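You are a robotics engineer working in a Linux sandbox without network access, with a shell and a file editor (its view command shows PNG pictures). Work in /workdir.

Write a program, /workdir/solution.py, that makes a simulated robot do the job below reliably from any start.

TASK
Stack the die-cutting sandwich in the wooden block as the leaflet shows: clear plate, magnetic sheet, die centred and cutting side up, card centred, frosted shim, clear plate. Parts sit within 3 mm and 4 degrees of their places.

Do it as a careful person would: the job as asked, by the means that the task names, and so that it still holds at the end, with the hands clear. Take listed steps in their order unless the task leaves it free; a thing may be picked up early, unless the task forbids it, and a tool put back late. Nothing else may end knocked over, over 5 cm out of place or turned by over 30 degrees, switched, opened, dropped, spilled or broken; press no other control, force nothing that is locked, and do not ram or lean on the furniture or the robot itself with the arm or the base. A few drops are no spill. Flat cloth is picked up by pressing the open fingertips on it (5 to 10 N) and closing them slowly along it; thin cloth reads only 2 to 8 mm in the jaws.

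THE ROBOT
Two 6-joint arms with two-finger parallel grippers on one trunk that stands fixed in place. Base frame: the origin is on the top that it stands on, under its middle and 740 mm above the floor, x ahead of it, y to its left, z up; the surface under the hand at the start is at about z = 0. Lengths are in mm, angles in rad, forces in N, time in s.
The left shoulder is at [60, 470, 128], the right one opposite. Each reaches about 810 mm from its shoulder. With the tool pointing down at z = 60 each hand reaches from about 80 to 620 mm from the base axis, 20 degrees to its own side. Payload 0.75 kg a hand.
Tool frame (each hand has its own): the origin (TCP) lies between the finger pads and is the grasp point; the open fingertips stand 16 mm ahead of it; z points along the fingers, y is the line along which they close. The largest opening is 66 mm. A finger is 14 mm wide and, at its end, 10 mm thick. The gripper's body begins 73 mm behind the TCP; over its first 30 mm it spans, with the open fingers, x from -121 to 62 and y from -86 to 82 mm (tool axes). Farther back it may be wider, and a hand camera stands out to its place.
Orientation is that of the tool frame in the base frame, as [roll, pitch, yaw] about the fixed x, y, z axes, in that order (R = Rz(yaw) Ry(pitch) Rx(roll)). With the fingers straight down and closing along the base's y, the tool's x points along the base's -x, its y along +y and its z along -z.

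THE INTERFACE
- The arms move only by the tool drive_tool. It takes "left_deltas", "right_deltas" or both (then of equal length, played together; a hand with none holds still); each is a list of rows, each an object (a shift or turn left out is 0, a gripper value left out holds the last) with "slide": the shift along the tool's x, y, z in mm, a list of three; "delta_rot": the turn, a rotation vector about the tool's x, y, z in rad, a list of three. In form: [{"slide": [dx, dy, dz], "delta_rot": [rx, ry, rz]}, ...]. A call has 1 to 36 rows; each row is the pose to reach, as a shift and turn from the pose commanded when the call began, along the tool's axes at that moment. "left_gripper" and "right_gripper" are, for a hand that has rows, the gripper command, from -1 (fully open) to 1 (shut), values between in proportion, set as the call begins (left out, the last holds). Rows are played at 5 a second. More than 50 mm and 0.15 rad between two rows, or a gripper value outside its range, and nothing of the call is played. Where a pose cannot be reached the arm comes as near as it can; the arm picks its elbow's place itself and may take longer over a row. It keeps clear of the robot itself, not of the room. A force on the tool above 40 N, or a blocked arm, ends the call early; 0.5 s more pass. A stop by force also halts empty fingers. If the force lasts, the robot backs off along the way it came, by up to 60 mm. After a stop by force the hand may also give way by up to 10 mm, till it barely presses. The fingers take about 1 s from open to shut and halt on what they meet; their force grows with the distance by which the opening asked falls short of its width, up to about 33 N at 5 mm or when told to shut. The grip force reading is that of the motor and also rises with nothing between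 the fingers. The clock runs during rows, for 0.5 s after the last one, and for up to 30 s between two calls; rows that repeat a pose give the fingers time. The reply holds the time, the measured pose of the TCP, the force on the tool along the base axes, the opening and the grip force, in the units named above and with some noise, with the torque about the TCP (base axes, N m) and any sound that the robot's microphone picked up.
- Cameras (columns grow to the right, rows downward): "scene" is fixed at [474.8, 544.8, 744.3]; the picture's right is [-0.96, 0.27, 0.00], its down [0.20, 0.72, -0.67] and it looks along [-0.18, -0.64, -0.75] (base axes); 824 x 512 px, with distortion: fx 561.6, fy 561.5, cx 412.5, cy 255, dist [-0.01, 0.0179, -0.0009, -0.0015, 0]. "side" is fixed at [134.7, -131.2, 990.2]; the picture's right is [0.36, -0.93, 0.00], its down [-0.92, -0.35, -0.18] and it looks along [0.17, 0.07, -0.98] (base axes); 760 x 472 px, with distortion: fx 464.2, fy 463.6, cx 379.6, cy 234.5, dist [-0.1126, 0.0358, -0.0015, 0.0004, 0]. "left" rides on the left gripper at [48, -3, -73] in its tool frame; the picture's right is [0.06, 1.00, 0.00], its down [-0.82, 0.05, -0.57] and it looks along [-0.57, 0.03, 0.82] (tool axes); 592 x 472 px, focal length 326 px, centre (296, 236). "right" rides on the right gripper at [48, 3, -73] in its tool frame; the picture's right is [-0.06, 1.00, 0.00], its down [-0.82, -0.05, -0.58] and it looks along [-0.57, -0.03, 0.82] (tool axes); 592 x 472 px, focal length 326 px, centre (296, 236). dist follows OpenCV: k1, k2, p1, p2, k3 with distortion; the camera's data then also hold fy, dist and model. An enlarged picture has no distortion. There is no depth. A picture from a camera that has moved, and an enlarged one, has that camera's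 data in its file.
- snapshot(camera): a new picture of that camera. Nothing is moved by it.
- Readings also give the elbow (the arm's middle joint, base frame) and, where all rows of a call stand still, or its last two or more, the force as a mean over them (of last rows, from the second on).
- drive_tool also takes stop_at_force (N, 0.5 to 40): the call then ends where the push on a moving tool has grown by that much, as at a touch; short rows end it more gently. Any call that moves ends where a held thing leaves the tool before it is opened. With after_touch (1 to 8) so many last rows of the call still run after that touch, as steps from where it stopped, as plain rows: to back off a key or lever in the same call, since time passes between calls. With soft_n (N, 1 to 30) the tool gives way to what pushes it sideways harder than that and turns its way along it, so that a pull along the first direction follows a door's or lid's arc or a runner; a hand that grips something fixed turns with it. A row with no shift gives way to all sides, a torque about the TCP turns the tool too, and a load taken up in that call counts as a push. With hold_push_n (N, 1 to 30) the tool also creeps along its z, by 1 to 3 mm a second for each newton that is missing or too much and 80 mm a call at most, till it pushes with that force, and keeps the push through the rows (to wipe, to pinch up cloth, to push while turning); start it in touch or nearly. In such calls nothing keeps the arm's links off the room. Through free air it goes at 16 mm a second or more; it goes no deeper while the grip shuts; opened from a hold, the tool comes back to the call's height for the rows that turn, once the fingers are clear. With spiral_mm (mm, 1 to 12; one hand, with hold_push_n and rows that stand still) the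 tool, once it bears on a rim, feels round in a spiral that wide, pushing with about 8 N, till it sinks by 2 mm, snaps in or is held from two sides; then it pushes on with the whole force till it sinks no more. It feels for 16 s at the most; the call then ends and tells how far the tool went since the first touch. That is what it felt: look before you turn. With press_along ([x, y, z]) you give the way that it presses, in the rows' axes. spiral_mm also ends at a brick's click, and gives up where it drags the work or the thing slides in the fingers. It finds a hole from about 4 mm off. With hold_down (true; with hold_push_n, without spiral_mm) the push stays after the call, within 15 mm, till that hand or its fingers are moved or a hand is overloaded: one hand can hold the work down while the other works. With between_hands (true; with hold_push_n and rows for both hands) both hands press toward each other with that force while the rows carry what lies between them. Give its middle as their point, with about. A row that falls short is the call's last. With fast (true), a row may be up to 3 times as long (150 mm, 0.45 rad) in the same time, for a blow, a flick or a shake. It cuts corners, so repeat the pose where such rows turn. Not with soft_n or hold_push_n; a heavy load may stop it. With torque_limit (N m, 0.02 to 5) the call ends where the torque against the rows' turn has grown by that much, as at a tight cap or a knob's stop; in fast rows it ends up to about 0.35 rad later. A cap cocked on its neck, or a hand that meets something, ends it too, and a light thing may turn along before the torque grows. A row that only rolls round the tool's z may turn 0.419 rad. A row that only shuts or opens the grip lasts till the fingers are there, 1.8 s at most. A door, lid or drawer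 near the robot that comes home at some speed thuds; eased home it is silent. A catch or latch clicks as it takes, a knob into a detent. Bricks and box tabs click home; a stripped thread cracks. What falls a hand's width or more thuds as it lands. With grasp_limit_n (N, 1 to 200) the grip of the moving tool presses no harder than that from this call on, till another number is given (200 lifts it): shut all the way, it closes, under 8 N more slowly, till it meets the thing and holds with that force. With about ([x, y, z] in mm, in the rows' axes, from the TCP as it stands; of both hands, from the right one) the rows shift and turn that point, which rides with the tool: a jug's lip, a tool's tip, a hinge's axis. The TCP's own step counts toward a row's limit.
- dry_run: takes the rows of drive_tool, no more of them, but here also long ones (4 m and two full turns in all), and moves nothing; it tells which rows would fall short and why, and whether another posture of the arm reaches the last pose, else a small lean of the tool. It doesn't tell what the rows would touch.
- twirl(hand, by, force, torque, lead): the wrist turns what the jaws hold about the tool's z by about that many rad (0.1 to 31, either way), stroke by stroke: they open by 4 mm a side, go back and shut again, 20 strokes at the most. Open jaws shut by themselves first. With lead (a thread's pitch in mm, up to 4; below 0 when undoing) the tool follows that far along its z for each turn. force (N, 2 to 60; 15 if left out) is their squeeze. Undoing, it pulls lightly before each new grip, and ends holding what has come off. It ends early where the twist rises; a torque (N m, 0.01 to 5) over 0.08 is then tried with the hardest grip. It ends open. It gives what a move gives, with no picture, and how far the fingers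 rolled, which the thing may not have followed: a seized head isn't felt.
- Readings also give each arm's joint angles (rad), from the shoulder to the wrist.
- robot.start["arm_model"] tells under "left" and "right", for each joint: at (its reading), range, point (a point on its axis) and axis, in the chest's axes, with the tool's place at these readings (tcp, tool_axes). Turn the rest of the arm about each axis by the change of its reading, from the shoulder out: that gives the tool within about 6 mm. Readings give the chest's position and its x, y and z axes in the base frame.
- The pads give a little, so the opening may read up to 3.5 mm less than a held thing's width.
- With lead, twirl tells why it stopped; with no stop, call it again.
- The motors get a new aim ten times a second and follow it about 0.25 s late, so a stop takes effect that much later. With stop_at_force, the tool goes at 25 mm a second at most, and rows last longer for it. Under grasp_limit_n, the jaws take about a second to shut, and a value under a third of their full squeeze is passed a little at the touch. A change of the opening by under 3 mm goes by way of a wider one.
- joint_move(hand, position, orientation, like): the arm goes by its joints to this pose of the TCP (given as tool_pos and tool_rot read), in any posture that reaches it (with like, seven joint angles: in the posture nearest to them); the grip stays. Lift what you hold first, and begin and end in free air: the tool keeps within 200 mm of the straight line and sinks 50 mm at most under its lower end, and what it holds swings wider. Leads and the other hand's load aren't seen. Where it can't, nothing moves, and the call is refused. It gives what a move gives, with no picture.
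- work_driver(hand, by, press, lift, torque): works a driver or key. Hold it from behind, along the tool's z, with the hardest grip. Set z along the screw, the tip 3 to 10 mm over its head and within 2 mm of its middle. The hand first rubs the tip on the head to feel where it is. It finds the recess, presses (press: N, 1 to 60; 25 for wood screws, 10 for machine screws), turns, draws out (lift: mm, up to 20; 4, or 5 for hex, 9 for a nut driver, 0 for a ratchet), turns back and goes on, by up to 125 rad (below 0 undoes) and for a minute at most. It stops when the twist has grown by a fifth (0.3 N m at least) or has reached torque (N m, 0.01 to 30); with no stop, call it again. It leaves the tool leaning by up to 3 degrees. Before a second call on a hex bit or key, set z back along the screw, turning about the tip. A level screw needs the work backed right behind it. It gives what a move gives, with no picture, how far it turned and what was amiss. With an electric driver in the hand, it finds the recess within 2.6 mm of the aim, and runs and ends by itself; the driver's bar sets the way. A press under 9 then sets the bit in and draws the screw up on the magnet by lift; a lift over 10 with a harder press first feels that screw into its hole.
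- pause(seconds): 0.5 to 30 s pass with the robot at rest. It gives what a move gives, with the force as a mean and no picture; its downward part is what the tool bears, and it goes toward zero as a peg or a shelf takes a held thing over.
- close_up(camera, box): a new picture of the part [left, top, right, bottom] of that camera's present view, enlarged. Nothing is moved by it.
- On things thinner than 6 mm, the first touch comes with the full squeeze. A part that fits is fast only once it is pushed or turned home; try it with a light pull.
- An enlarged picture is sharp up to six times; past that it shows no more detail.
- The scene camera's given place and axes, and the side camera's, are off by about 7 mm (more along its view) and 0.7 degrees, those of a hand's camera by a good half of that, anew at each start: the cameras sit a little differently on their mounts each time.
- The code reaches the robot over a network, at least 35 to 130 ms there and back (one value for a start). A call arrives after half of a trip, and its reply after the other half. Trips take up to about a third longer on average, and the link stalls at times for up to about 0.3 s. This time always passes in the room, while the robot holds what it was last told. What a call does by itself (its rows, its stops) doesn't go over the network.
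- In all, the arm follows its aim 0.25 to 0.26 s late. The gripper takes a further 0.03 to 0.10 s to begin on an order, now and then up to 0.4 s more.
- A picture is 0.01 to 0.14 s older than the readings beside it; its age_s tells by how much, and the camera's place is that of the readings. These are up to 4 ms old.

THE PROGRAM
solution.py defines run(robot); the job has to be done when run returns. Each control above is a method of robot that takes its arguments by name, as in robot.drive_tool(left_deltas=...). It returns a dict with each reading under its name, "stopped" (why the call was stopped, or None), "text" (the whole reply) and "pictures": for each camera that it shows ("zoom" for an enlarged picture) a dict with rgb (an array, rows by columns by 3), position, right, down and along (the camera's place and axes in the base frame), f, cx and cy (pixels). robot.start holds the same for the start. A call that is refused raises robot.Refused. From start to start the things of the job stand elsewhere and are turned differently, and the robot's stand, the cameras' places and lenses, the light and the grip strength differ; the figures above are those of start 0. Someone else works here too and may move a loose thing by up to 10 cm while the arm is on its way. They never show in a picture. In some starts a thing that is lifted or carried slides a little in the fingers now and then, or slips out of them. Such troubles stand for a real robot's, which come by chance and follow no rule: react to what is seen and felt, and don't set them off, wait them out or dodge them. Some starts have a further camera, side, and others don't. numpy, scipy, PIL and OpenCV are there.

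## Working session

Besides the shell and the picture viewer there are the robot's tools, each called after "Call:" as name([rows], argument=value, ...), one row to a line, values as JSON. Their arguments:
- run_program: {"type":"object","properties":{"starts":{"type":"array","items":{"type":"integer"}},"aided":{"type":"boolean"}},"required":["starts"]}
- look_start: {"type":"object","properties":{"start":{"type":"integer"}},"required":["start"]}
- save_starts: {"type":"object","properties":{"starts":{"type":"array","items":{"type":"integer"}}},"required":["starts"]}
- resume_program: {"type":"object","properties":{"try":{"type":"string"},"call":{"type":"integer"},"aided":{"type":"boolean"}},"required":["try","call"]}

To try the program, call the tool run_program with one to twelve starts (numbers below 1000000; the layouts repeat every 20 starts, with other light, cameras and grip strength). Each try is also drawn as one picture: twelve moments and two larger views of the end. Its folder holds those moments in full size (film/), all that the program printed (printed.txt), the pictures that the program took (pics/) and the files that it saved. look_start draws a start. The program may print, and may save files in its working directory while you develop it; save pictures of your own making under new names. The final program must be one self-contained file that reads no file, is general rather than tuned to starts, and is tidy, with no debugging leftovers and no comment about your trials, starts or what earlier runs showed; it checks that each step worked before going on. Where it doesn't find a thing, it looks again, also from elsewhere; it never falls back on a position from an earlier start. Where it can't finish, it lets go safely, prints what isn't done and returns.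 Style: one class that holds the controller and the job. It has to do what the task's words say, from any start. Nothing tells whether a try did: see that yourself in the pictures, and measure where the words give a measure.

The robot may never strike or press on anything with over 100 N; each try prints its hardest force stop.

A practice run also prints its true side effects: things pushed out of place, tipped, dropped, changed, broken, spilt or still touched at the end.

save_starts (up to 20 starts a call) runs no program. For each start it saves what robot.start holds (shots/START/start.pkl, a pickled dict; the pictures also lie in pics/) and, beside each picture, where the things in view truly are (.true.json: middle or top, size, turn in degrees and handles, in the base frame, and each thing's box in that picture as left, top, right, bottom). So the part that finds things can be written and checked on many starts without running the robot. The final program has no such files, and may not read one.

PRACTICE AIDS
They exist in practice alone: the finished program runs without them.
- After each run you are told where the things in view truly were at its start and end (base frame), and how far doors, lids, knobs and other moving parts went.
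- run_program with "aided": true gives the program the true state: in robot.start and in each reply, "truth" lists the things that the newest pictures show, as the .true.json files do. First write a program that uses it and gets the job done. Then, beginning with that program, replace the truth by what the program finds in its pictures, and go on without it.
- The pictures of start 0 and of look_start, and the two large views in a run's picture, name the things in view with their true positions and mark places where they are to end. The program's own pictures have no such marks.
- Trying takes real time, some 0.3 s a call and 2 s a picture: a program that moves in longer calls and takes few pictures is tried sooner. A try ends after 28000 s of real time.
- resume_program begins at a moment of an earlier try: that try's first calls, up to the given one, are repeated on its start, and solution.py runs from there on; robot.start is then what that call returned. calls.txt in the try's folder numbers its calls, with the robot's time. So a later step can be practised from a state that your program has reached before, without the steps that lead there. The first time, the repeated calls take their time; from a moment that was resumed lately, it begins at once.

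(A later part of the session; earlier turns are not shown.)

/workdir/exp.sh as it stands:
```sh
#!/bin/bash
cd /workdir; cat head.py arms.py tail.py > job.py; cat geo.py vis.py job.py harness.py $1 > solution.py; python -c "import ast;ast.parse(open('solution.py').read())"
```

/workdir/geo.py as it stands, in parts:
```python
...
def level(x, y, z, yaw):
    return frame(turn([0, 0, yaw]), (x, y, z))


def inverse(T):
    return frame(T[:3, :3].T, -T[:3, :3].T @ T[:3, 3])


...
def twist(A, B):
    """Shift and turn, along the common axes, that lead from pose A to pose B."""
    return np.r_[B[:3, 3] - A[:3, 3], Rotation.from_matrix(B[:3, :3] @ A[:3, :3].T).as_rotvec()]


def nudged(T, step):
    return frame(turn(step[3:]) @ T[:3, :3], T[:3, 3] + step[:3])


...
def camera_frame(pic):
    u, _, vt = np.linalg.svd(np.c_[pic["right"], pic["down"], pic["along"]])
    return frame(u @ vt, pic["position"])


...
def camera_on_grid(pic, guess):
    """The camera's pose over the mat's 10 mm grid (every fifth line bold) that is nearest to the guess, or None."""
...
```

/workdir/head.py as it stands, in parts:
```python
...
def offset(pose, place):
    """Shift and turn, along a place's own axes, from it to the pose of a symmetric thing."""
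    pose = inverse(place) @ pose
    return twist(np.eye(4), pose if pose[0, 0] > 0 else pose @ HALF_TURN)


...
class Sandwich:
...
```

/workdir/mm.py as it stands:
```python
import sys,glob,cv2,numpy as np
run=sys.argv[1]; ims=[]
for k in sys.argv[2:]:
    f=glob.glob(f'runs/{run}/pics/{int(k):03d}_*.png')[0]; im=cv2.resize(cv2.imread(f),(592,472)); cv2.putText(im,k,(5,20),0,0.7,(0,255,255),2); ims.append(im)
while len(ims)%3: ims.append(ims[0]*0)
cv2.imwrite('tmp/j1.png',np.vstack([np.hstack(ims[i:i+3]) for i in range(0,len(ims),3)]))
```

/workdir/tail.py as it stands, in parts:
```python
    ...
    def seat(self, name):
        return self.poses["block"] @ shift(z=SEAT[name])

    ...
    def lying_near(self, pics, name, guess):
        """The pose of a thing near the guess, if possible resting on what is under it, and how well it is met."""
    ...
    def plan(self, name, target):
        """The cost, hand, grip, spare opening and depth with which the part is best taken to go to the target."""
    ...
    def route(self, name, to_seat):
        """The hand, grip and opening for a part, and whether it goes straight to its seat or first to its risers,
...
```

Call:
run_program(starts=[800,801,802,803,804,805,816,817,818,819,808,809])

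```text
start 800: the program ran to its end; ended at 495 s after 295 calls; force stops 0; side effects: none; picture: runs/065_start800/film.png
truly, at the start (base frame, mm): lay-up block middle [299.0, -49.0, 31.0], turned -13.0 degrees; narrow cutting plate middle [288.0, 178.0, 19.0], turned -89.0 degrees; narrow magnetic sheet middle [424.0, -240.0, 18.0], turned -89.0 degrees; snowflake die middle [440.0, 31.0, 18.0], turned -89.0 degrees; card panel middle [442.0, -74.0, 18.0], turned -89.0 degrees; narrow frosted shim middle [418.0, 180.0, 18.0], turned -89.0 degrees; narrow cutting plate middle [294.0, -241.0, 19.0], turned -89.0 degrees; green project board middle [366.0, -30.0, 9.0], turned -89.0 degrees; sandwich leaflet middle [638.0, -42.0, 133.0], turned -89.0 degrees
truly, at the end (base frame, mm): lay-up block middle [300.0, -50.0, 31.0], turned -13.0 degrees; narrow cutting plate middle [300.0, -50.0, 45.0], turned -13.0 degrees; narrow magnetic sheet middle [300.0, -50.0, 39.0], turned 167.0 degrees; snowflake die middle [300.0, -50.0, 40.0], turned 167.0 degrees; card panel middle [299.0, -51.0, 42.0], turned 167.0 degrees; narrow frosted shim middle [300.0, -49.0, 43.0], turned -13.0 degrees; narrow cutting plate middle [300.0, -50.0, 37.0], turned 167.0 degrees

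start 801: the program ran to its end; ended at 461 s after 268 calls; force stops 0; side effects: none; picture: runs/065_start801/film.png
truly, at the start (base frame, mm): lay-up block middle [166.0, 103.0, 31.0], turned -26.0 degrees; narrow cutting plate middle [185.0, 295.0, 19.0], turned -95.0 degrees; narrow magnetic sheet middle [278.0, -135.0, 18.0], turned -95.0 degrees; snowflake die middle [322.0, 132.0, 18.0], turned -95.0 degrees; card panel middle [312.0, 28.0, 18.0], turned -95.0 degrees; narrow frosted shim middle [315.0, 283.0, 18.0], turned -95.0 degrees; narrow cutting plate middle [149.0, -124.0, 19.0], turned -95.0 degrees; green project board middle [242.0, 79.0, 9.0], turned -95.0 degrees; sandwich leaflet middle [539.0, 180.0, 133.0], turned -91.0 degrees
truly, at the end (base frame, mm): lay-up block middle [165.0, 103.0, 31.0], turned -26.0 degrees; narrow cutting plate middle [166.0, 104.0, 45.0], turned -26.0 degrees; narrow magnetic sheet middle [165.0, 104.0, 39.0], turned -26.0 degrees; snowflake die middle [164.0, 104.0, 40.0], turned 154.0 degrees; card panel middle [165.0, 105.0, 42.0], turned -26.0 degrees; narrow frosted shim middle [166.0, 104.0, 43.0], turned -26.0 degrees; narrow cutting plate middle [165.0, 103.0, 37.0], turned -26.0 degrees

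start 802: the program ran to its end; ended at 443 s after 271 calls; force stops 0; side effects: none; picture: runs/065_start802/film.png
truly, at the start (base frame, mm): lay-up block middle [181.0, -30.0, 31.0], turned 87.0 degrees; narrow cutting plate middle [140.0, 190.0, 19.0], turned -89.0 degrees; narrow magnetic sheet middle [274.0, -229.0, 18.0], turned -89.0 degrees; snowflake die middle [292.0, 41.0, 18.0], turned -89.0 degrees; card panel middle [293.0, -64.0, 18.0], turned -89.0 degrees; narrow frosted shim middle [270.0, 191.0, 18.0], turned -89.0 degrees; narrow cutting plate middle [144.0, -230.0, 19.0], turned -89.0 degrees
truly, at the end (base frame, mm): lay-up block middle [181.0, -30.0, 31.0], turned 87.0 degrees; narrow cutting plate middle [181.0, -29.0, 45.0], turned -93.0 degrees; narrow magnetic sheet middle [182.0, -29.0, 39.0], turned -93.0 degrees; snowflake die middle [182.0, -31.0, 40.0], turned -93.0 degrees; card panel middle [181.0, -30.0, 42.0], turned -93.0 degrees; narrow frosted shim middle [181.0, -29.0, 43.0], turned -93.0 degrees; narrow cutting plate middle [181.0, -29.0, 37.0], turned -93.0 degrees

start 803: the program ran to its end; ended at 385 s after 236 calls; force stops 0; side effects: none; picture: runs/065_start803/film.png
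truly, at the start (base frame, mm): lay-up block middle [175.0, 16.0, 31.0], turned 93.0 degrees; narrow cutting plate middle [174.0, 249.0, 19.0], turned -88.0 degrees; narrow magnetic sheet middle [320.0, -165.0, 18.0], turned -88.0 degrees; snowflake die middle [330.0, 105.0, 18.0], turned -88.0 degrees; card panel middle [334.0, 1.0, 18.0], turned -88.0 degrees; narrow frosted shim middle [304.0, 255.0, 18.0], turned -88.0 degrees; narrow cutting plate middle [191.0, -170.0, 19.0], turned -88.0 degrees; green project board middle [257.0, 43.0, 9.0], turned -88.0 degrees; sandwich leaflet middle [537.0, 70.0, 133.0], turned -90.0 degrees
truly, at the end (base frame, mm): lay-up block middle [175.0, 16.0, 31.0], turned 93.0 degrees; narrow cutting plate middle [175.0, 17.0, 45.0], turned -87.0 degrees; narrow magnetic sheet middle [175.0, 17.0, 39.0], turned -87.0 degrees; snowflake die middle [176.0, 18.0, 40.0], turned -87.0 degrees; card panel middle [174.0, 17.0, 42.0], turned -87.0 degrees; narrow frosted shim middle [175.0, 16.0, 43.0], turned -87.0 degrees; narrow cutting plate middle [175.0, 17.0, 37.0], turned -87.0 degrees

start 804: the program ran to its end; ended at 548 s after 314 calls; force stops 0; side effects: none; picture: runs/065_start804/film.png
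truly, at the start (base frame, mm): lay-up block middle [262.0, 98.0, 29.0], turned -20.0 degrees; narrow cutting plate middle [286.0, 271.0, 19.0], turned -92.0 degrees; narrow magnetic sheet middle [404.0, -153.0, 18.0], turned -92.0 degrees; snowflake die middle [432.0, 117.0, 18.0], turned -92.0 degrees; card panel middle [429.0, 12.0, 18.0], turned -92.0 degrees; narrow frosted shim middle [416.0, 267.0, 18.0], turned -92.0 degrees; narrow cutting plate middle [274.0, -149.0, 19.0], turned -92.0 degrees; green project board middle [355.0, 59.0, 9.0], turned -92.0 degrees; sandwich leaflet middle [641.0, 72.0, 133.0], turned -92.0 degrees
truly, at the end (base frame, mm): lay-up block middle [261.0, 100.0, 29.0], turned -19.0 degrees; narrow cutting plate middle [261.0, 100.0, 44.0], turned -19.0 degrees; narrow magnetic sheet middle [261.0, 101.0, 38.0], turned -19.0 degrees; snowflake die middle [261.0, 101.0, 39.0], turned 162.0 degrees; card panel middle [260.0, 100.0, 41.0], turned -19.0 degrees; narrow frosted shim middle [261.0, 100.0, 42.0], turned -19.0 degrees; narrow cutting plate middle [261.0, 100.0, 35.0], turned -19.0 degrees

start 805: the program ran to its end; ended at 4205 s after 2168 calls; force stops 0; side effects: none; picture: runs/065_start805/film.png
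truly, at the start (base frame, mm): lay-up block middle [202.0, 20.0, 31.0], turned -174.0 degrees; narrow cutting plate middle [197.0, 284.0, 19.0], turned -91.0 degrees; narrow magnetic sheet middle [322.0, -137.0, 18.0], turned -91.0 degrees; snowflake die middle [345.0, 132.0, 18.0], turned -91.0 degrees; card panel middle [344.0, 27.0, 18.0], turned -91.0 degrees; narrow frosted shim middle [327.0, 283.0, 18.0], turned -91.0 degrees; narrow cutting plate middle [192.0, -136.0, 19.0], turned -91.0 degrees; green project board middle [270.0, 73.0, 9.0], turned -91.0 degrees; sandwich leaflet middle [537.0, 70.0, 133.0], turned -90.0 degrees
truly, at the end (base frame, mm): lay-up block middle [202.0, 19.0, 31.0], turned -174.0 degrees; narrow cutting plate middle [197.0, 284.0, 19.0], turned -91.0 degrees; narrow magnetic sheet middle [202.0, 19.0, 39.0], turned -175.0 degrees; snowflake die middle [417.0, 296.0, 10.0], turned -99.0 degrees; card panel middle [344.0, 27.0, 18.0], turned -91.0 degrees; narrow frosted shim middle [327.0, 283.0, 18.0], turned -91.0 degrees; narrow cutting plate middle [203.0, 19.0, 37.0], turned -174.0 degrees
Not done, as they aren't known to lie in their places: die, card, shim, upper plate

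start 816: the program ran to its end; ended at 450 s after 239 calls; force stops 0; side effects: none; picture: runs/065_start816/film.png
truly, at the start (base frame, mm): lay-up block middle [219.0, 66.0, 31.0], turned -88.0 degrees; narrow cutting plate middle [183.0, 275.0, 19.0], turned -88.0 degrees; narrow magnetic sheet middle [326.0, -141.0, 18.0], turned -88.0 degrees; snowflake die middle [338.0, 129.0, 18.0], turned -88.0 degrees; card panel middle [341.0, 24.0, 18.0], turned -88.0 degrees; narrow frosted shim middle [313.0, 279.0, 18.0], turned -88.0 degrees; narrow cutting plate middle [196.0, -145.0, 19.0], turned -88.0 degrees; green project board middle [264.0, 67.0, 9.0], turned -88.0 degrees; sandwich leaflet middle [540.0, 38.0, 133.0], turned -91.0 degrees
truly, at the end (base frame, mm): lay-up block middle [219.0, 65.0, 31.0], turned -88.0 degrees; narrow cutting plate middle [219.0, 66.0, 45.0], turned -88.0 degrees; narrow magnetic sheet middle [220.0, 65.0, 39.0], turned -88.0 degrees; snowflake die middle [219.0, 67.0, 40.0], turned -88.0 degrees; card panel middle [219.0, 66.0, 42.0], turned -88.0 degrees; narrow frosted shim middle [219.0, 65.0, 43.0], turned -89.0 degrees; narrow cutting plate middle [219.0, 65.0, 37.0], turned -89.0 degrees

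start 817: the program ran to its end; ended at 430 s after 257 calls; force stops 0; side effects: none; picture: runs/065_start817/film.png
truly, at the start (base frame, mm): lay-up block middle [269.0, 40.0, 31.0], turned -81.0 degrees; narrow cutting plate middle [284.0, 230.0, 19.0], turned -91.0 degrees; narrow magnetic sheet middle [409.0, -192.0, 18.0], turned -91.0 degrees; snowflake die middle [432.0, 78.0, 18.0], turned -91.0 degrees; card panel middle [431.0, -27.0, 18.0], turned -91.0 degrees; narrow frosted shim middle [414.0, 228.0, 18.0], turned -91.0 degrees; narrow cutting plate middle [279.0, -190.0, 19.0], turned -91.0 degrees; green project board middle [356.0, 19.0, 9.0], turned -91.0 degrees; sandwich leaflet middle [641.0, 34.0, 133.0], turned -89.0 degrees
truly, at the end (base frame, mm): lay-up block middle [269.0, 40.0, 31.0], turned -81.0 degrees; narrow cutting plate middle [270.0, 39.0, 45.0], turned -81.0 degrees; narrow magnetic sheet middle [270.0, 40.0, 39.0], turned -81.0 degrees; snowflake die middle [268.0, 39.0, 40.0], turned -82.0 degrees; card panel middle [269.0, 38.0, 42.0], turned -81.0 degrees; narrow frosted shim middle [270.0, 39.0, 43.0], turned -81.0 degrees; narrow cutting plate middle [270.0, 40.0, 37.0], turned -81.0 degrees

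start 818: the program ran to its end; ended at 455 s after 252 calls; force stops 0; side effects: none; picture: runs/065_start818/film.png
truly, at the start (base frame, mm): lay-up block middle [225.0, 70.0, 31.0], turned -90.0 degrees; narrow cutting plate middle [195.0, 280.0, 19.0], turned -90.0 degrees; narrow magnetic sheet middle [325.0, -140.0, 18.0], turned -90.0 degrees; snowflake die middle [345.0, 130.0, 18.0], turned -90.0 degrees; card panel middle [345.0, 25.0, 18.0], turned -90.0 degrees; narrow frosted shim middle [325.0, 280.0, 18.0], turned -90.0 degrees; narrow cutting plate middle [195.0, -140.0, 19.0], turned -90.0 degrees; green project board middle [270.0, 70.0, 9.0], turned -90.0 degrees; sandwich leaflet middle [541.0, 96.0, 133.0], turned -91.0 degrees
truly, at the end (base frame, mm): lay-up block middle [225.0, 69.0, 31.0], turned -90.0 degrees; narrow cutting plate middle [225.0, 69.0, 45.0], turned -90.0 degrees; narrow magnetic sheet middle [224.0, 68.0, 39.0], turned -90.0 degrees; card panel middle [225.0, 70.0, 42.0], turned -90.0 degrees; narrow frosted shim middle [225.0, 69.0, 43.0], turned -90.0 degrees; narrow cutting plate middle [226.0, 68.0, 37.0], turned -90.0 degrees

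start 819: the program ran to its end; ended at 441 s after 273 calls; force stops 0; side effects: none; picture: runs/065_start819/film.png
truly, at the start (base frame, mm): lay-up block middle [225.0, 38.0, 31.0], turned 76.0 degrees; narrow cutting plate middle [274.0, 256.0, 19.0], turned -90.0 degrees; narrow magnetic sheet middle [405.0, -164.0, 18.0], turned -90.0 degrees; snowflake die middle [425.0, 106.0, 18.0], turned -90.0 degrees; card panel middle [425.0, 1.0, 18.0], turned -90.0 degrees; narrow frosted shim middle [404.0, 256.0, 18.0], turned -90.0 degrees; narrow cutting plate middle [275.0, -164.0, 19.0], turned -90.0 degrees; green project board middle [350.0, 46.0, 9.0], turned -90.0 degrees; sandwich leaflet middle [632.0, 65.0, 133.0], turned -92.0 degrees
truly, at the end (base frame, mm): lay-up block middle [224.0, 35.0, 31.0], turned 76.0 degrees; narrow cutting plate middle [223.0, 34.0, 45.0], turned -104.0 degrees; narrow magnetic sheet middle [223.0, 35.0, 39.0], turned -104.0 degrees; snowflake die middle [225.0, 35.0, 40.0], turned -103.0 degrees; card panel middle [224.0, 35.0, 42.0], turned -104.0 degrees; narrow frosted shim middle [223.0, 35.0, 43.0], turned -104.0 degrees; narrow cutting plate middle [223.0, 34.0, 37.0], turned -104.0 degrees

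start 808: the program ran to its end; ended at 507 s after 322 calls; force stops 0; side effects: none; picture: runs/065_start808/film.png
truly, at the start (base frame, mm): lay-up block middle [200.0, 84.0, 31.0], turned 58.0 degrees; narrow cutting plate middle [195.0, 280.0, 19.0], turned -90.0 degrees; narrow magnetic sheet middle [325.0, -140.0, 18.0], turned -90.0 degrees; snowflake die middle [345.0, 130.0, 18.0], turned -90.0 degrees; card panel middle [345.0, 25.0, 18.0], turned -90.0 degrees; narrow frosted shim middle [325.0, 280.0, 18.0], turned -90.0 degrees; narrow cutting plate middle [195.0, -140.0, 19.0], turned -90.0 degrees; green project board middle [270.0, 70.0, 9.0], turned -90.0 degrees; sandwich leaflet middle [542.0, 143.0, 133.0], turned -88.0 degrees
truly, at the end (base frame, mm): lay-up block middle [199.0, 81.0, 31.0], turned 57.0 degrees; narrow cutting plate middle [199.0, 81.0, 45.0], turned -123.0 degrees; narrow magnetic sheet middle [199.0, 82.0, 39.0], turned -123.0 degrees; snowflake die middle [198.0, 82.0, 40.0], turned -122.0 degrees; card panel middle [200.0, 82.0, 42.0], turned -123.0 degrees; narrow frosted shim middle [200.0, 82.0, 43.0], turned -123.0 degrees; narrow cutting plate middle [198.0, 81.0, 37.0], turned -123.0 degrees

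start 809: the program ran to its end; ended at 444 s after 258 calls; force stops 0; side effects: none; picture: runs/065_start809/film.png
truly, at the start (base frame, mm): lay-up block middle [201.0, 49.0, 31.0], turned 171.0 degrees; narrow cutting plate middle [195.0, 280.0, 19.0], turned -90.0 degrees; narrow magnetic sheet middle [325.0, -140.0, 18.0], turned -90.0 degrees; snowflake die middle [345.0, 130.0, 18.0], turned -90.0 degrees; card panel middle [345.0, 25.0, 18.0], turned -90.0 degrees; narrow frosted shim middle [325.0, 280.0, 18.0], turned -90.0 degrees; narrow cutting plate middle [195.0, -140.0, 19.0], turned -90.0 degrees; green project board middle [270.0, 70.0, 9.0], turned -90.0 degrees; sandwich leaflet middle [538.0, 56.0, 133.0], turned -89.0 degrees
truly, at the end (base frame, mm): lay-up block middle [201.0, 49.0, 31.0], turned 171.0 degrees; narrow cutting plate middle [201.0, 49.0, 45.0], turned -9.0 degrees; narrow magnetic sheet middle [200.0, 50.0, 39.0], turned 171.0 degrees; snowflake die middle [201.0, 49.0, 40.0], turned 171.0 degrees; card panel middle [201.0, 49.0, 42.0], turned -9.0 degrees; narrow frosted shim middle [201.0, 49.0, 43.0], turned -9.0 degrees; narrow cutting plate middle [200.0, 50.0, 37.0], turned 171.0 degrees
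```

```bash
cd /workdir; cat runs/065_start805/printed.txt | uniq -c | head -20; ls runs/065_start805/pics | grep png | wc -l; grep -n "snapshot\|close_up" runs/065_start805/calls.txt | awk '{print $1,$2}' | sed -n 1,90p | xargs
```

```text
      1 Not done, as they aren't known to lie in their places: die, card, shim, upper plate
412
1:1 1.0 4:4 8.8 7:7 18.7 9:9 52.8 11:11 59.9 13:13 63.0 15:15 66.8 25:25 83.3 27:27 86.6 28:28 86.6 35:35 95.1 36:36 95.2 44:44 105.4 48:48 113.6 49:49 113.7 55:55 120.8 56:56 120.8 65:65 133.1 67:67 153.5 69:69 176.8 71:71 193.8 73:73 197.0 75:75 200.2 86:86 217.4 88:88 220.8 89:89 220.9 94:94 226.1 95:95 226.2 102:102 234.5 104:104 237.9 105:105 238.0 109:109 242.7 110:110 242.8 120:120 255.4 124:124 272.7 126:126 277.9 128:128 295.1 141:141 315.3 143:143 320.2 145:145 327.7 158:158 344.9 160:160 350.8 162:162 364.5 174:174 383.7 176:176 390.0 178:178 404.1 188:188 417.9 190:190 423.7 192:192 439.6 204:204 454.9 206:206 460.1 208:208 476.3 219:219 491.3 221:221 496.6 223:223 513.0 235:235 530.1 237:237 536.1 239:239 552.4 251:251 570.9 253:253 576.0 255:255 589.6 265:265 604.1 267:267 607.9 269:269 617.5 281:281 632.6 283:283 636.3 285:285 646.4 298:298 665.4 300:300 669.4 302:302 679.4 311:311 691.8 313:313 695.9 315:315 706.2 326:326 720.5 328:328 724.2 330:330 733.9 340:340 747.1 342:342 750.9 344:344 760.4 356:356 775.7 358:358 779.5 360:360 789.6 373:373 807.1 375:375 810.8 377:377 820.2 391:391 840.3 393:393 843.9 395:395 853.0 409:409 872.8 411:411 876.5
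```

View /workdir/runs/065_start805/film.png

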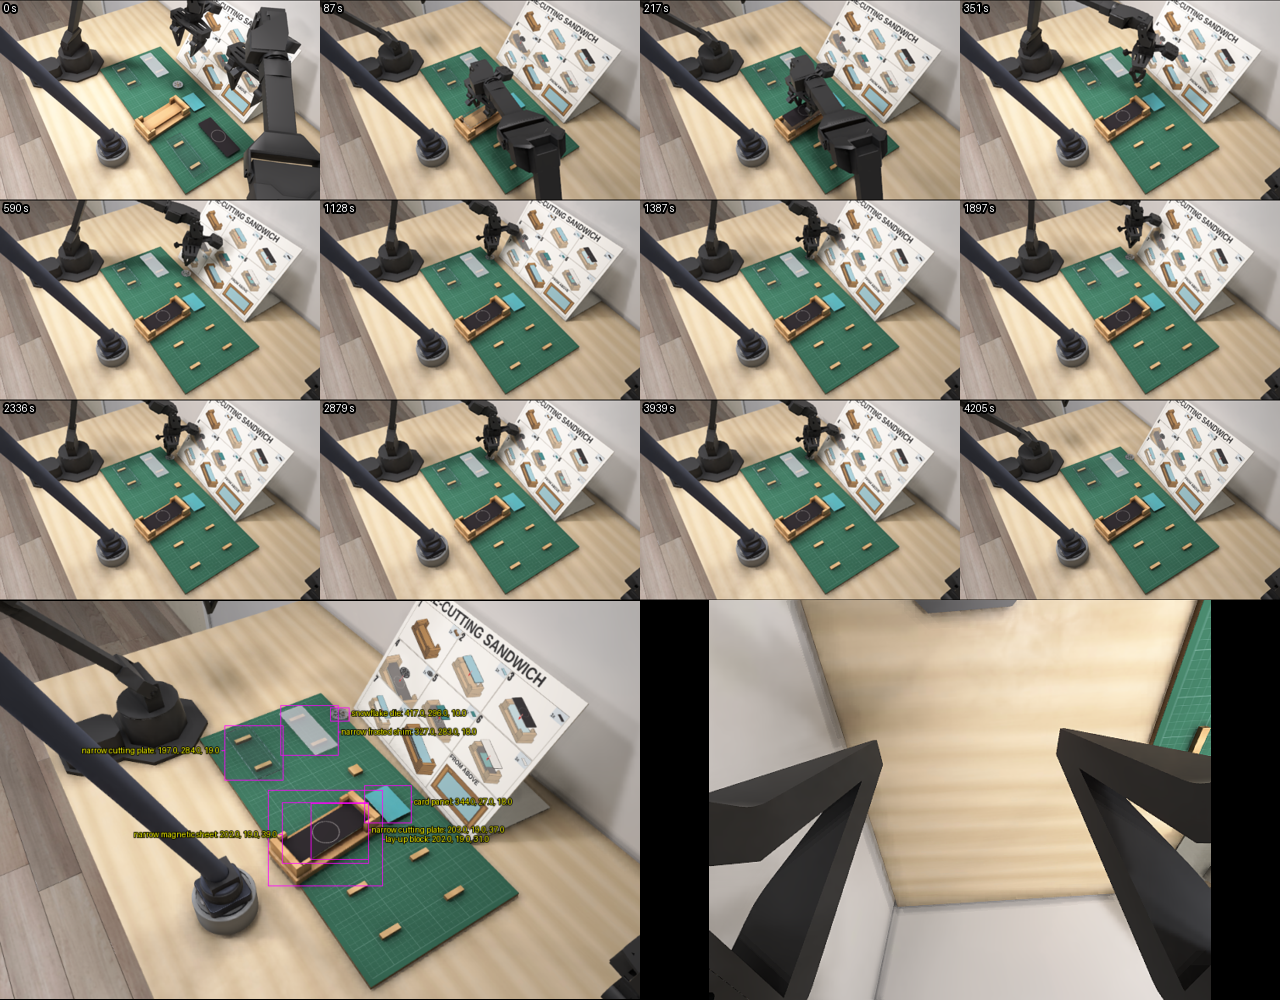

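```bash
cd /workdir && ls runs/065_start805/pics | grep png | sed -n 30,60p | xargs; sed -n 118,160p runs/065_start805/calls.txt | cut -c1-100 | xargs
```

```text
1016_left.png 1018_left.png 1021_left.png 1034_left.png 1036_left.png 1038_left.png 1052_left.png 1054_left.png 1056_left.png 1069_left.png 106_right.png 1071_left.png 1074_left.png 1088_left.png 108_right.png 1090_left.png 1092_left.png 109_zoom.png 1106_left.png 1108_left.png 1110_left.png 1123_left.png 1125_left.png 1128_left.png 1142_left.png 1144_left.png 1146_left.png 114_right.png 115_zoom.png 1160_left.png 1162_left.png
118 254.0 s drive_tool 119 255.4 s drive_tool 120 255.4 s snapshot 121 263.9 s drive_tool 122 268.7 s drive_tool 123 272.7 s drive_tool 124 272.7 s snapshot 125 277.8 s drive_tool 126 277.9 s snapshot 127 295.0 s drive_tool 128 295.1 s snapshot 129 298.1 s drive_tool 130 300.4 s drive_tool 131 301.4 s drive_tool 132 302.3 s drive_tool 133 303.3 s drive_tool 134 304.3 s drive_tool 135 305.2 s drive_tool 136 306.2 s drive_tool 137 307.7 s drive_tool 138 312.3 s drive_tool 139 313.9 s drive_tool 140 315.2 s drive_tool 141 315.3 s snapshot 142 320.1 s drive_tool 143 320.2 s snapshot 144 327.7 s drive_tool 145 327.7 s snapshot 146 330.7 s drive_tool 147 331.6 s drive_tool 148 332.6 s drive_tool 149 333.6 s drive_tool 150 334.5 s drive_tool 151 335.5 s drive_tool 152 336.4 s drive_tool 153 337.4 s drive_tool 154 338.9 s drive_tool 155 341.9 s drive_tool 156 343.5 s drive_tool 157 344.9 s drive_tool 158 344.9 s snapshot 159 350.8 s drive_tool 160 350.8 s snapshot
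```

```bash
cd /workdir && L=$(ls runs/065_start805/pics | grep png | sed 's/_.*//' | sort -n | awk '$1>=135 && $1<=290' | xargs); echo $L; python mm.py 065_start805 $(echo $L | cut -d' ' -f1-12)
```

```text
143 148 150 153 167 169 171 185 188 190 203 206 208 219 221 224 236 238 241 252 254 257 269 271 274 286 288
```

View /workdir/tmp/j1.png

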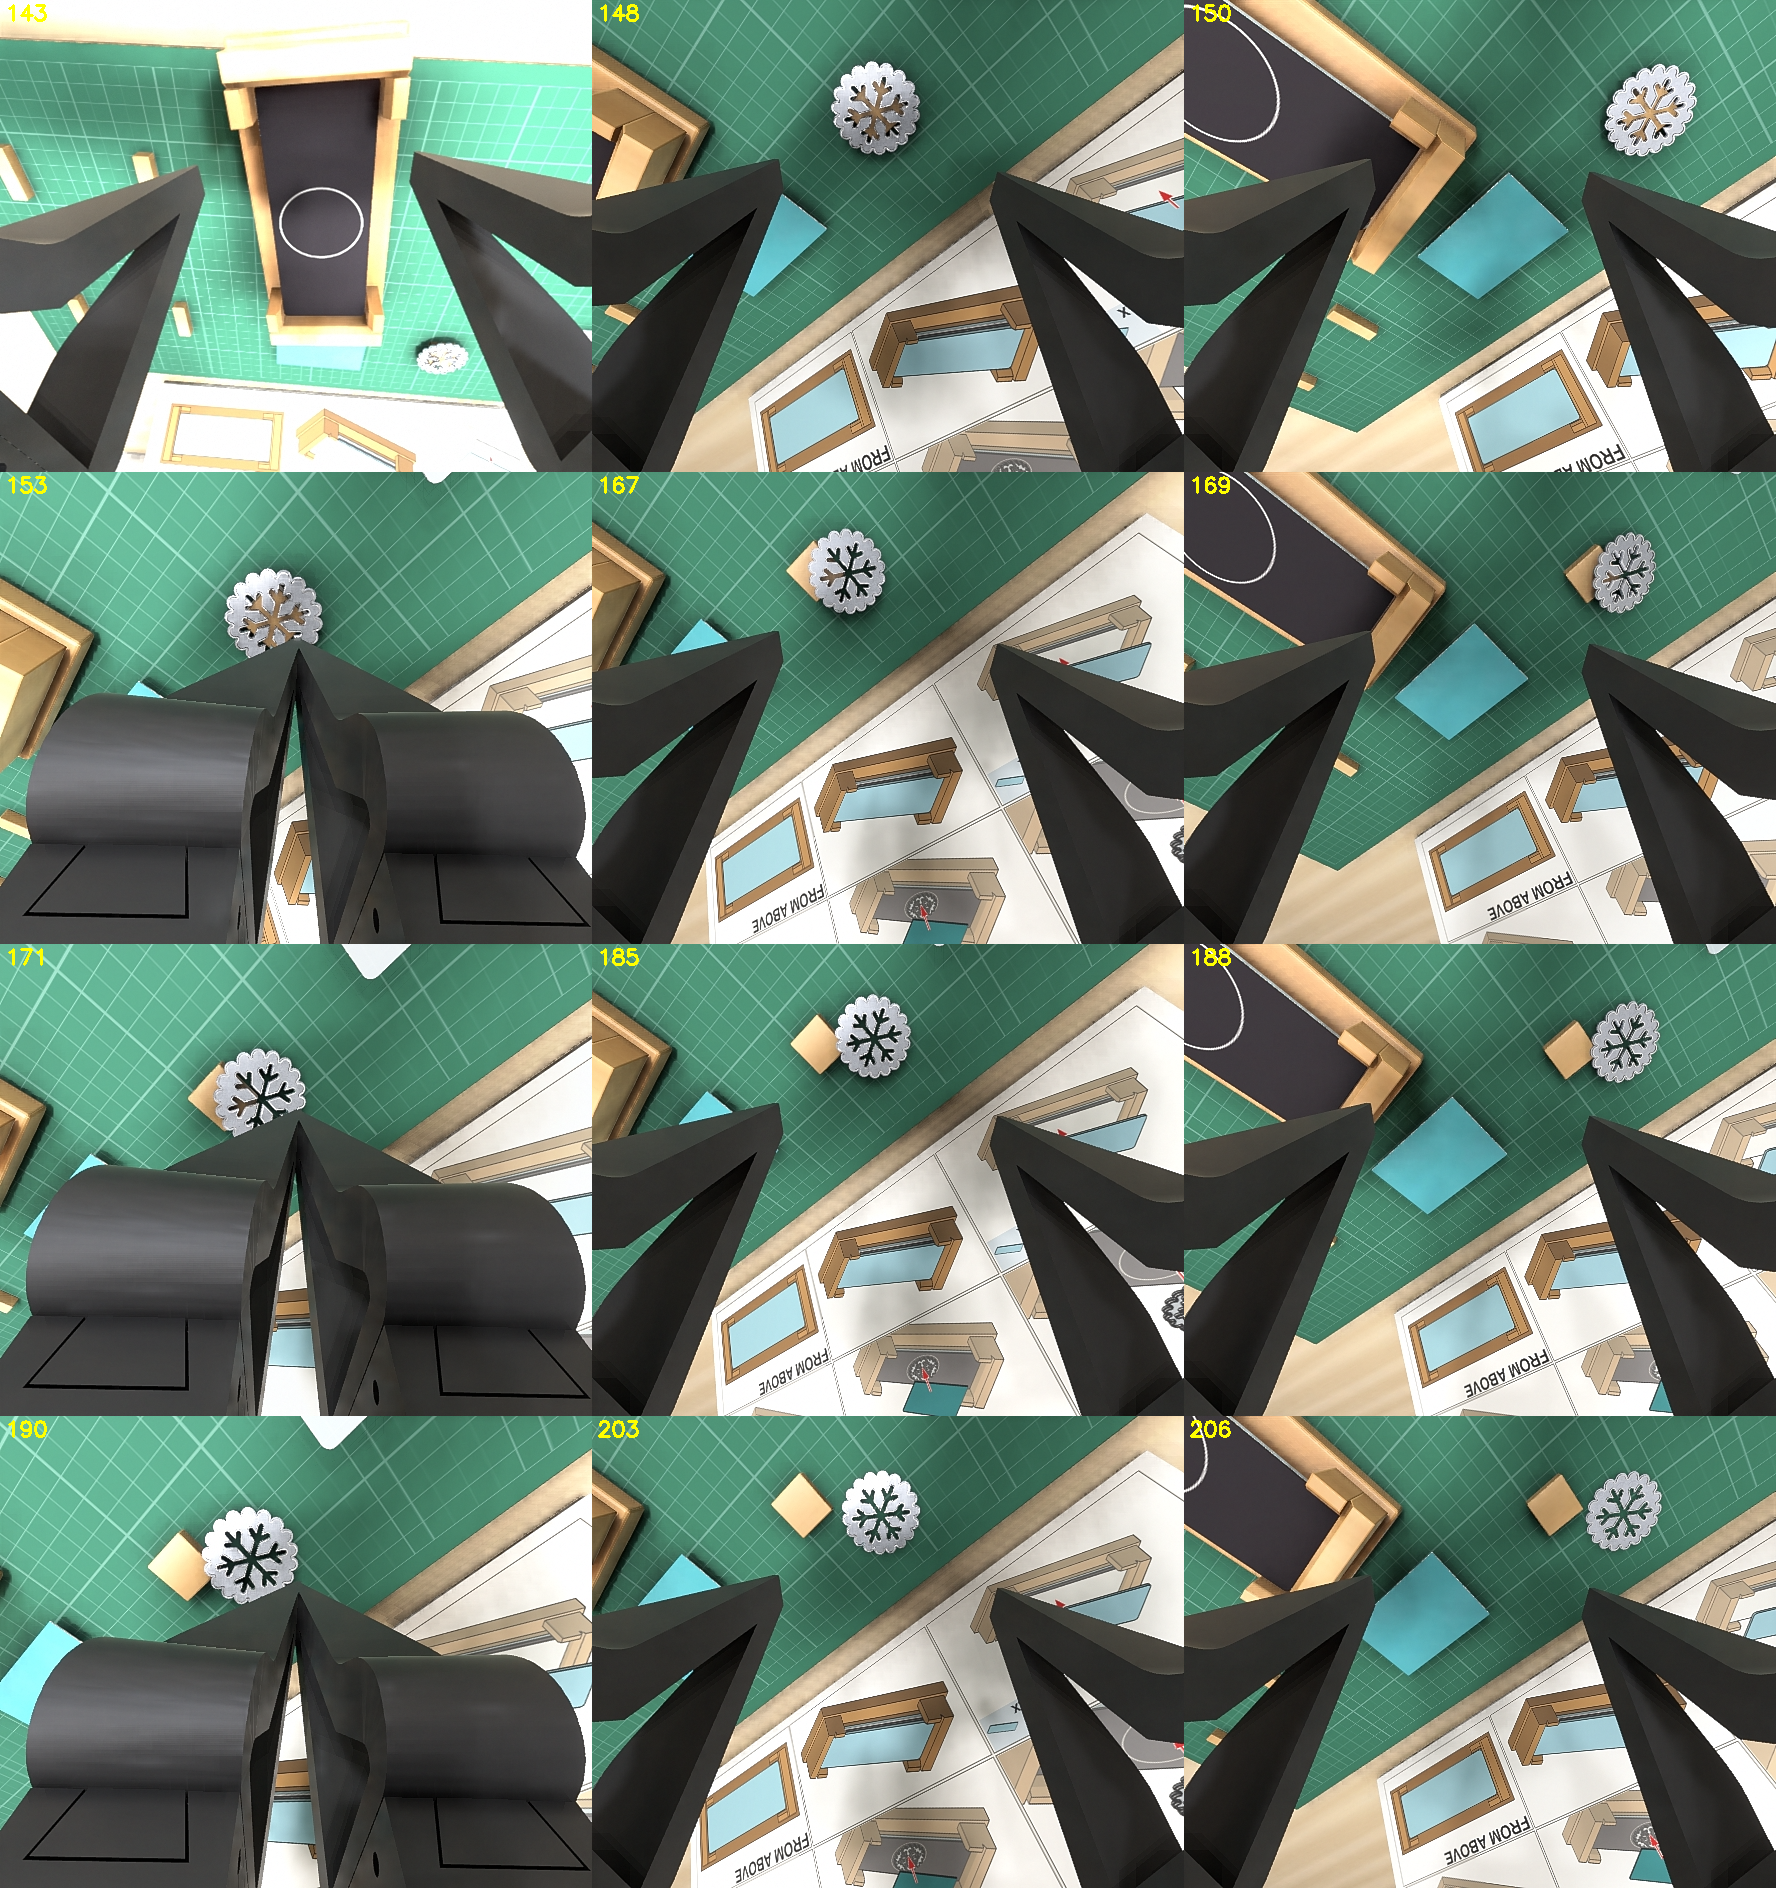

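```bash
cd /workdir && echo -e "\n\nLIMIT = 310" > lim.py && ./exp.sh lim.py
```

```text
(no output)
```

Call:
run_program(starts=[805], aided=true)

```text
start 805: the program ran to its end; ended at 313 s after 146 calls; force stops 0; side effects: none; picture: runs/066_start805/film.png
truly, at the start (base frame, mm): lay-up block middle [202.0, 20.0, 31.0], turned -174.0 degrees; narrow cutting plate middle [197.0, 284.0, 19.0], turned -91.0 degrees; narrow magnetic sheet middle [322.0, -137.0, 18.0], turned -91.0 degrees; snowflake die middle [345.0, 132.0, 18.0], turned -91.0 degrees; card panel middle [344.0, 27.0, 18.0], turned -91.0 degrees; narrow frosted shim middle [327.0, 283.0, 18.0], turned -91.0 degrees; narrow cutting plate middle [192.0, -136.0, 19.0], turned -91.0 degrees; green project board middle [270.0, 73.0, 9.0], turned -91.0 degrees; sandwich leaflet middle [537.0, 70.0, 133.0], turned -90.0 degrees
truly, at the end (base frame, mm): lay-up block middle [199.0, 19.0, 31.0], turned -174.0 degrees; narrow cutting plate middle [197.0, 284.0, 19.0], turned -91.0 degrees; narrow magnetic sheet middle [322.0, -137.0, 18.0], turned -91.0 degrees; snowflake die middle [345.0, 132.0, 18.0], turned -91.0 degrees; card panel middle [344.0, 27.0, 18.0], turned -91.0 degrees; narrow frosted shim middle [327.0, 283.0, 18.0], turned -91.0 degrees; narrow cutting plate middle [192.0, -136.0, 19.0], turned -91.0 degrees; green project board middle [270.0, 73.0, 9.0], turned -91.0 degrees; sandwich leaflet middle [537.0, 70.0, 133.0], turned -90.0 degrees
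d)["pictures"][hand]
          ~~~~~~~~~~~~~~~~~~~^^^^^^^^^^^^^
  File "solution.py", line 1533, in call
    raise KeyboardInterrupt
KeyboardInterrupt
```

```bash
cd /workdir; grep -v ">>\|glide\|align" runs/066_start805/trace.txt | sed 's/  */ /g' | cut -c1-250 | grep -v "jaws\|rise\|settle\|held\|guide" | head -70
```

```text
8 look #0 c4 survey overview True [-8.27 -1.53 -1.52] [-0.8 0.85 3.32] tip [ -9.71 287.35 186.31] gap 66.1
8 anchor left [-8.27 -1.53] [0 0 0]
17 look #1 c7 survey overview True [ 2.05 -3.2 -1. ] [-1.03 1.05 -2.64] tip [ 2.61 -297.29 187.87] gap 66.4
17 anchor right [ 2.05 -3.2 ] [0 0 0]
17 plan lower plate 0.38 right [-0. 0. 0.] [0. 0.] 180.0 12 7.0
17 survey ('lower', [-76, -206], 90) ('upper', [-74, 208], 90) ('magne', [56, -210], 90) ('die', [75, 61], 90) ('card', [76, -46], 90) ('shim', [56, 210], 90) ('block', [-67, -57], 6)
51 look #2 c9 locate view True [ 2.36 -1.36 -1.96] [-1.38 0.29 -2.75] tip [-122.43 -69.59 100.52] gap 66.4
51 recognise block [-66.67 -53.96 0. ] [0. 0. 6.78] 0.77
51 plan lower plate 0.48 right [-0. 0. 0.43] [5. 0.] 180.0 12 7.0
57 look #3 c11 locate view True [ 1.6 -1.53 -1.29] [-1.4 0.64 -2.84] tip [ -79.01 -248.58 73.21] gap 66.4
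57 recognise lower plate [ -74.68 -209.78 8. ] [ 0. 0. 89.98] 0.82
57 plan lower plate 0.48 right [-0. 0. 0.43] [5. 0.] 180.0 12 7.0
59 look #4 c13 pick hover True [ 1.49 -1.69 -1.36] [-1.38 0.86 -2.84] tip [ -74.18 -218.42 57.95] gap 66.4
64 look #5 c16 advance pick True [ 2.08 -1.84 -1.66] [-1.36 0.97 -2.82] tip [ -73.1 -208.25 21.7 ] gap 66.4
64 hover lower plate [ -74.78 -209.51 8. ] 0.79
71 depth lower plate 7.42 8.0
74 shut lower plate 55.5 17.3 [-0.84 -0. -8.02] 8.0
80 look #6 c26 place carry_over True [ 2.06 -1.34 -2.11] [-1.1 0.47 -2.79] tip [-65.88 -59.07 57.88] gap 55.5
88 look #7 c31 place sight_in True [ 2.68 -1.67 -2.39] [-1.07 0.49 -2.91] tip [-66.04 -54.5 45.29] gap 55.5
88 slid? [-3.76 0.1 2.27 4.82 -4.85 2.1 ] 0.65 0.08
96 look #8 c40 place sight_in True [ 2.8 -1.72 -2.15] [-1.12 0.46 -2.91] tip [-65.62 -53.47 27.23] gap 55.5
96 slid? [ 3.19 -0.32 -2.6 -5.32 1.96 -1.99] 0.88 0.25
101 gate lower plate [ 0.35 1.58 -0.12] [ 0.51 2.95 -0.79]
104 look #9 c46 place carry_over True [ 2.27 -1.23 -1.85] [-1.17 0.36 -2.75] tip [-71.34 -56.55 60.43] gap 55.5
104 slid? [ 4.8 -0.65 0.59 5. 0.76 -0. ] 0.77 0.2
110 look #10 c50 place sight_in True [ 2.4 -1.49 -1.74] [-1.26 0.32 -2.93] tip [-71.82 -54.71 43.24] gap 55.5
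110 slid? [11.24 -0.37 0.58 3.9 0.01 0.08] 0.67 0.0
116 look #11 c57 place sight_in True [ 2.77 -1.71 -1.68] [-1.22 0.23 -2.9 ] tip [-78.08 -54.48 28.99] gap 55.5
116 slid? [-14.05 0.38 -0.61 -3.21 6.23 -0.75] 0.6 0.0
123 gate lower plate [ 9.6 0.07 -4.34] [-0.02 -6.36 0.79]
126 look #12 c65 place carry_over True [ 2.37 -1.54 -2.13] [-0.9 0.21 -2.96] tip [-67.43 -57.32 49.78] gap 55.5
126 slid? [ 0.91 -0.37 1.64 4.98 0.5 0.07] 0.78 0.33
129 look #13 c68 place sight_in True [ 2.9 -1.6 -1.85] [-0.86 -0. -2.94] tip [-68.1 -54.27 43.29] gap 55.5
129 slid? [-2.39 -0.19 0.87 3.16 0.13 0.02] 0.83 0.52
135 look #14 c74 place sight_in True [ 2.74 -1.73 -1.68] [-0.84 -0.13 -2.91] tip [-66.1 -55.58 32.57] gap 55.5
135 slid? [11.8 -0.01 0.12 0.16 -0.18 0.02] 0.79 0.1
140 gate lower plate [-10.68 1.16 0.25] [-2.71 -0.05 -0.35]
143 look #15 c80 place carry_over True [ 2.58 -1.51 -1.28] [-0.93 -0.27 -2.9 ] tip [-76.13 -61.01 56.94] gap 55.5
143 slid? [-14.58 0.1 -0.63 -1.86 0. -0.01] 0.37 0.0
146 look #16 c83 place sight_in True [ 2.82 -1.67 -1.46] [-0.98 -0.25 -2.96] tip [-78.51 -57.32 40.63] gap 55.5
146 slid? [-2.47 -0.11 0.87 2.54 0.1 0. ] 0.82 0.48
151 look #17 c86 find_block_again view True [ 2.62 -1.47 -1.91] [-1.38 0.27 -2.66] tip [-129.26 -61.88 91.54] gap 55.5
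151 block again [ 0.35 0.17 0. 0. 0. -0. ] 0.75
158 look #18 c88 place carry_over True [ 2.43 -1.47 -1.36] [-0.92 -0.42 -2.91] tip [-76.37 -62.19 53.19] gap 55.5
158 slid? [-15.94 -0.02 -0.14 -0.34 -0.13 -0.04] 0.5 0.0
161 look #19 c91 place sight_in True [ 2.84 -1.65 -1.37] [-0.91 -0.3 -2.93] tip [-61.95 -55.44 39.59] gap 55.5
161 slid? [-0.29 0.03 1.2 3.15 -1.3 0.38] 0.75 0.38
161 look #20 c93 place sight_in True [ 2.8 -1.75 -1.58] [-0.95 -0.32 -2.92] tip [-61.99 -55.54 39.38] gap 55.5
TROUBLE the lower plate slipped out
173 look #21 c103 locate view True [ 2.61 -1.48 -2.01] [-1.45 0.35 -2.7 ] tip [-128.48 -62.35 93.14] gap 65.9
173 recognise lower plate [-62.32 -53.34 34.72] [ 0.28 -6.73 7.43] 0.5
173 options ([36, -46, 41, 29], 0.49) ([51, -42, 30, 28], 0.5) ([45, -51, 34, 29], 0.49) ([-73, -54, 39, 2], 0.28) ([-71, -54, 35, 7], 0.48)
173 seek lower plate 1 [ 50.54 -42.25 29.97] [-0.77 28.11 8.6 ] 0.5
201 look #22 c107 seek view True [-1.1 5.38 -2.56] [-0.12 1. 3.45] tip [ 13.25 -41.04 105.23] gap 66.1
201 options ([38, -45, 38, 30], 0.29) ([71, -6, 15, 12], 0.36) ([27, -43, 31, 19], 0.33) ([34, -42, 27, 19], 0.18)
201 seek lower plate 2 [71.36 -6.34 14.56] [ -7.54 10.95 -88.21] 0.36
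216 look #23 c109 seek view True [-1.36 5.8 -1.99] [-0.13 0.99 3.6 ] tip [66.13 35.35 99.62] gap 66.1
216 options ([74, -7, 6, 4], 0.11) ([73, -6, 10, 0], 0.2) ([77, -20, 7, 4], -0.03) ([74, -17, 10, 0], 0.21) ([77, -33, 3, 4], -0.1) ([77, -33, 0, 0], 0.0) ([30, -42, 33, 22], 0.0)
231 look #24 c111 seek view True [-0.32 5.41 -4.19] [0.25 0.91 3.11] tip [-110.09 -139.65 105.39] gap 66.1
231 options ([44, -61, 36, 32], 0.47) ([-72, -59, 40, 11], 0.43) ([-63, -54, 35, 6], 0.77) ([-62, -53, 35, 7], 0.9) ([38, -63, 34, 26], 0.3)
231 seek lower plate 1 [-62.46 -53.14 34.75] [-0.17 -6.57 7.5 ] 0.9
248 look #25 c113 seek view True [-1.43 6.19 -3.28] [0.44 0.85 3.6 ] tip [-127.03 -25.91 96.27] gap 66.1
248 options ([-62, -53, 35, 7], 0.72) ([-62, -53, 35, 7], 0.88) ([-72, -55, 32, 4], 0.49) ([-62, -53, 35, 7], 0.72) ([-62, -53, 35, 7], 0.82) ([-34, -49, 38, 7], 0.07) ([-34, -50, 37, 8], 0.15)
248 seek lower plate 2 [-62.42 -53.21 34.79] [ 0.44 -6.72 7.5 ] 0.88
248 OFFSET lower plate [ 7.05 0.6 8.79 0.05 -6.73 0.93] False
248 FOUND lower plate #21-25 [-63, -53, 36] 8 7 TRUE ([-63, -53, 36], 8, 7)
248 plan lower plate 0.48 left [-0. 0. 0.43] [-5. 0.] 180.0 12 7.0
248 plan lower plate 0.94 right [-0. 0. 0.43] [-5. 0.] 180.0 12 7.0
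270 look #26 c117 pick hover True [ 2.09 -1.39 -1.9 ] [-1.29 0.54 -2.72] tip [-62.32 -58.28 63.02] gap 65.9
273 look #27 c119 advance pick True [ 2.53 -1.33 -2.11] [-1.22 0.52 -2.87] tip [-63.4 -52.87 47.39] gap 65.9
```

```bash
cd /workdir && cat > t56.py <<'EOF'
import pickle, json, cv2, sys, numpy as np
src=''.join(open(f).read() for f in ('geo.py','vis.py','head.py','arms.py','tail.py'))
exec(src)
np.set_printoptions(precision=2,suppress=True,linewidth=200)
S=pickle.load(open('runs/066_start805/states.pkl','rb'))
x=Sandwich.__new__(Sandwich); x.__dict__.update(S[12]); x.note=lambda *a: print('  ',*a)
def load(n,hand):
    j=json.load(open(f'runs/065_start805/pics/{n:03d}_{hand}.json'))
    pic={k:(np.array(v) if isinstance(v,list) else v) for k,v in j.items()}
    pic['rgb']=cv2.imread(f'runs/065_start805/pics/{n:03d}_{hand}.png')[...,::-1].copy()
    read=camera_frame(pic)@inverse(x.nominal[hand])
    guess=nudged(x.base@read,x.error[hand])@x.mount[hand]
    cam=camera_on_grid(pic,guess)
    print('sure',cam is not None, twist(guess,cam) if cam is not None else '')
    pic.update(pose=cam,whole=pic['rgb'],sure=True,gap=66,mount=x.mount[hand])
    return pic
x.poses['lower plate']=x.seat('lower plate'); x.poses['magnet']=x.seat('magnet'); x.hand='left'
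print(json.load(open('runs/065_start805/pics/148_left.json')))
x.error['left'][:2]=(0,5)
P=[load(n,'left') for n in (148,150,203,206)]
def show(p): return p[:3,3], np.degrees(offset(p,level(0,0,0,0))[3:]), p[2,2]
p,s=x.lying_near(P[:1],'die',x.poses['die']); print(show(p),s)
print('route', x.route('die',True)[::2], x.plan('die',x.homes['die'])[:2])
EOF
python t56.py
```

```text
{'position': [324.8, 159.5, 176.3], 'right': [0.7526, 0.658, 0.0197], 'down': [0.5408, -0.6351, 0.5515], 'along': [0.3755, -0.4044, -0.8339], 'f': 325.8, 'cx': 296.0, 'cy': 236.0, 'age_s': 0.09}
sure True [-2.    0.19  0.23  0.01  0.    0.01]
sure True [-1.66 -0.21 -0.26  0.01  0.    0.  ]
sure True [-2.17 -0.27  0.    0.01  0.    0.  ]
sure True [-1.72 -0.4  -0.08  0.01  0.01  0.  ]
(array([75.11, 60.11,  8.  ]), array([ 0.  ,  0.  , 89.95]), np.float64(1.0)) 1.1987015498446552
   plan die 0.010274930204623759 left [0. 0. 0.] [0. 0.] -105.00000000000001 12 5.5
   plan die 0.014807791701947254 left [0. 0. 0.] [0. 0.] -105.00000000000001 12 5.5
route ('left', 12) (np.float64(0.014807791701947254), 'left')
```

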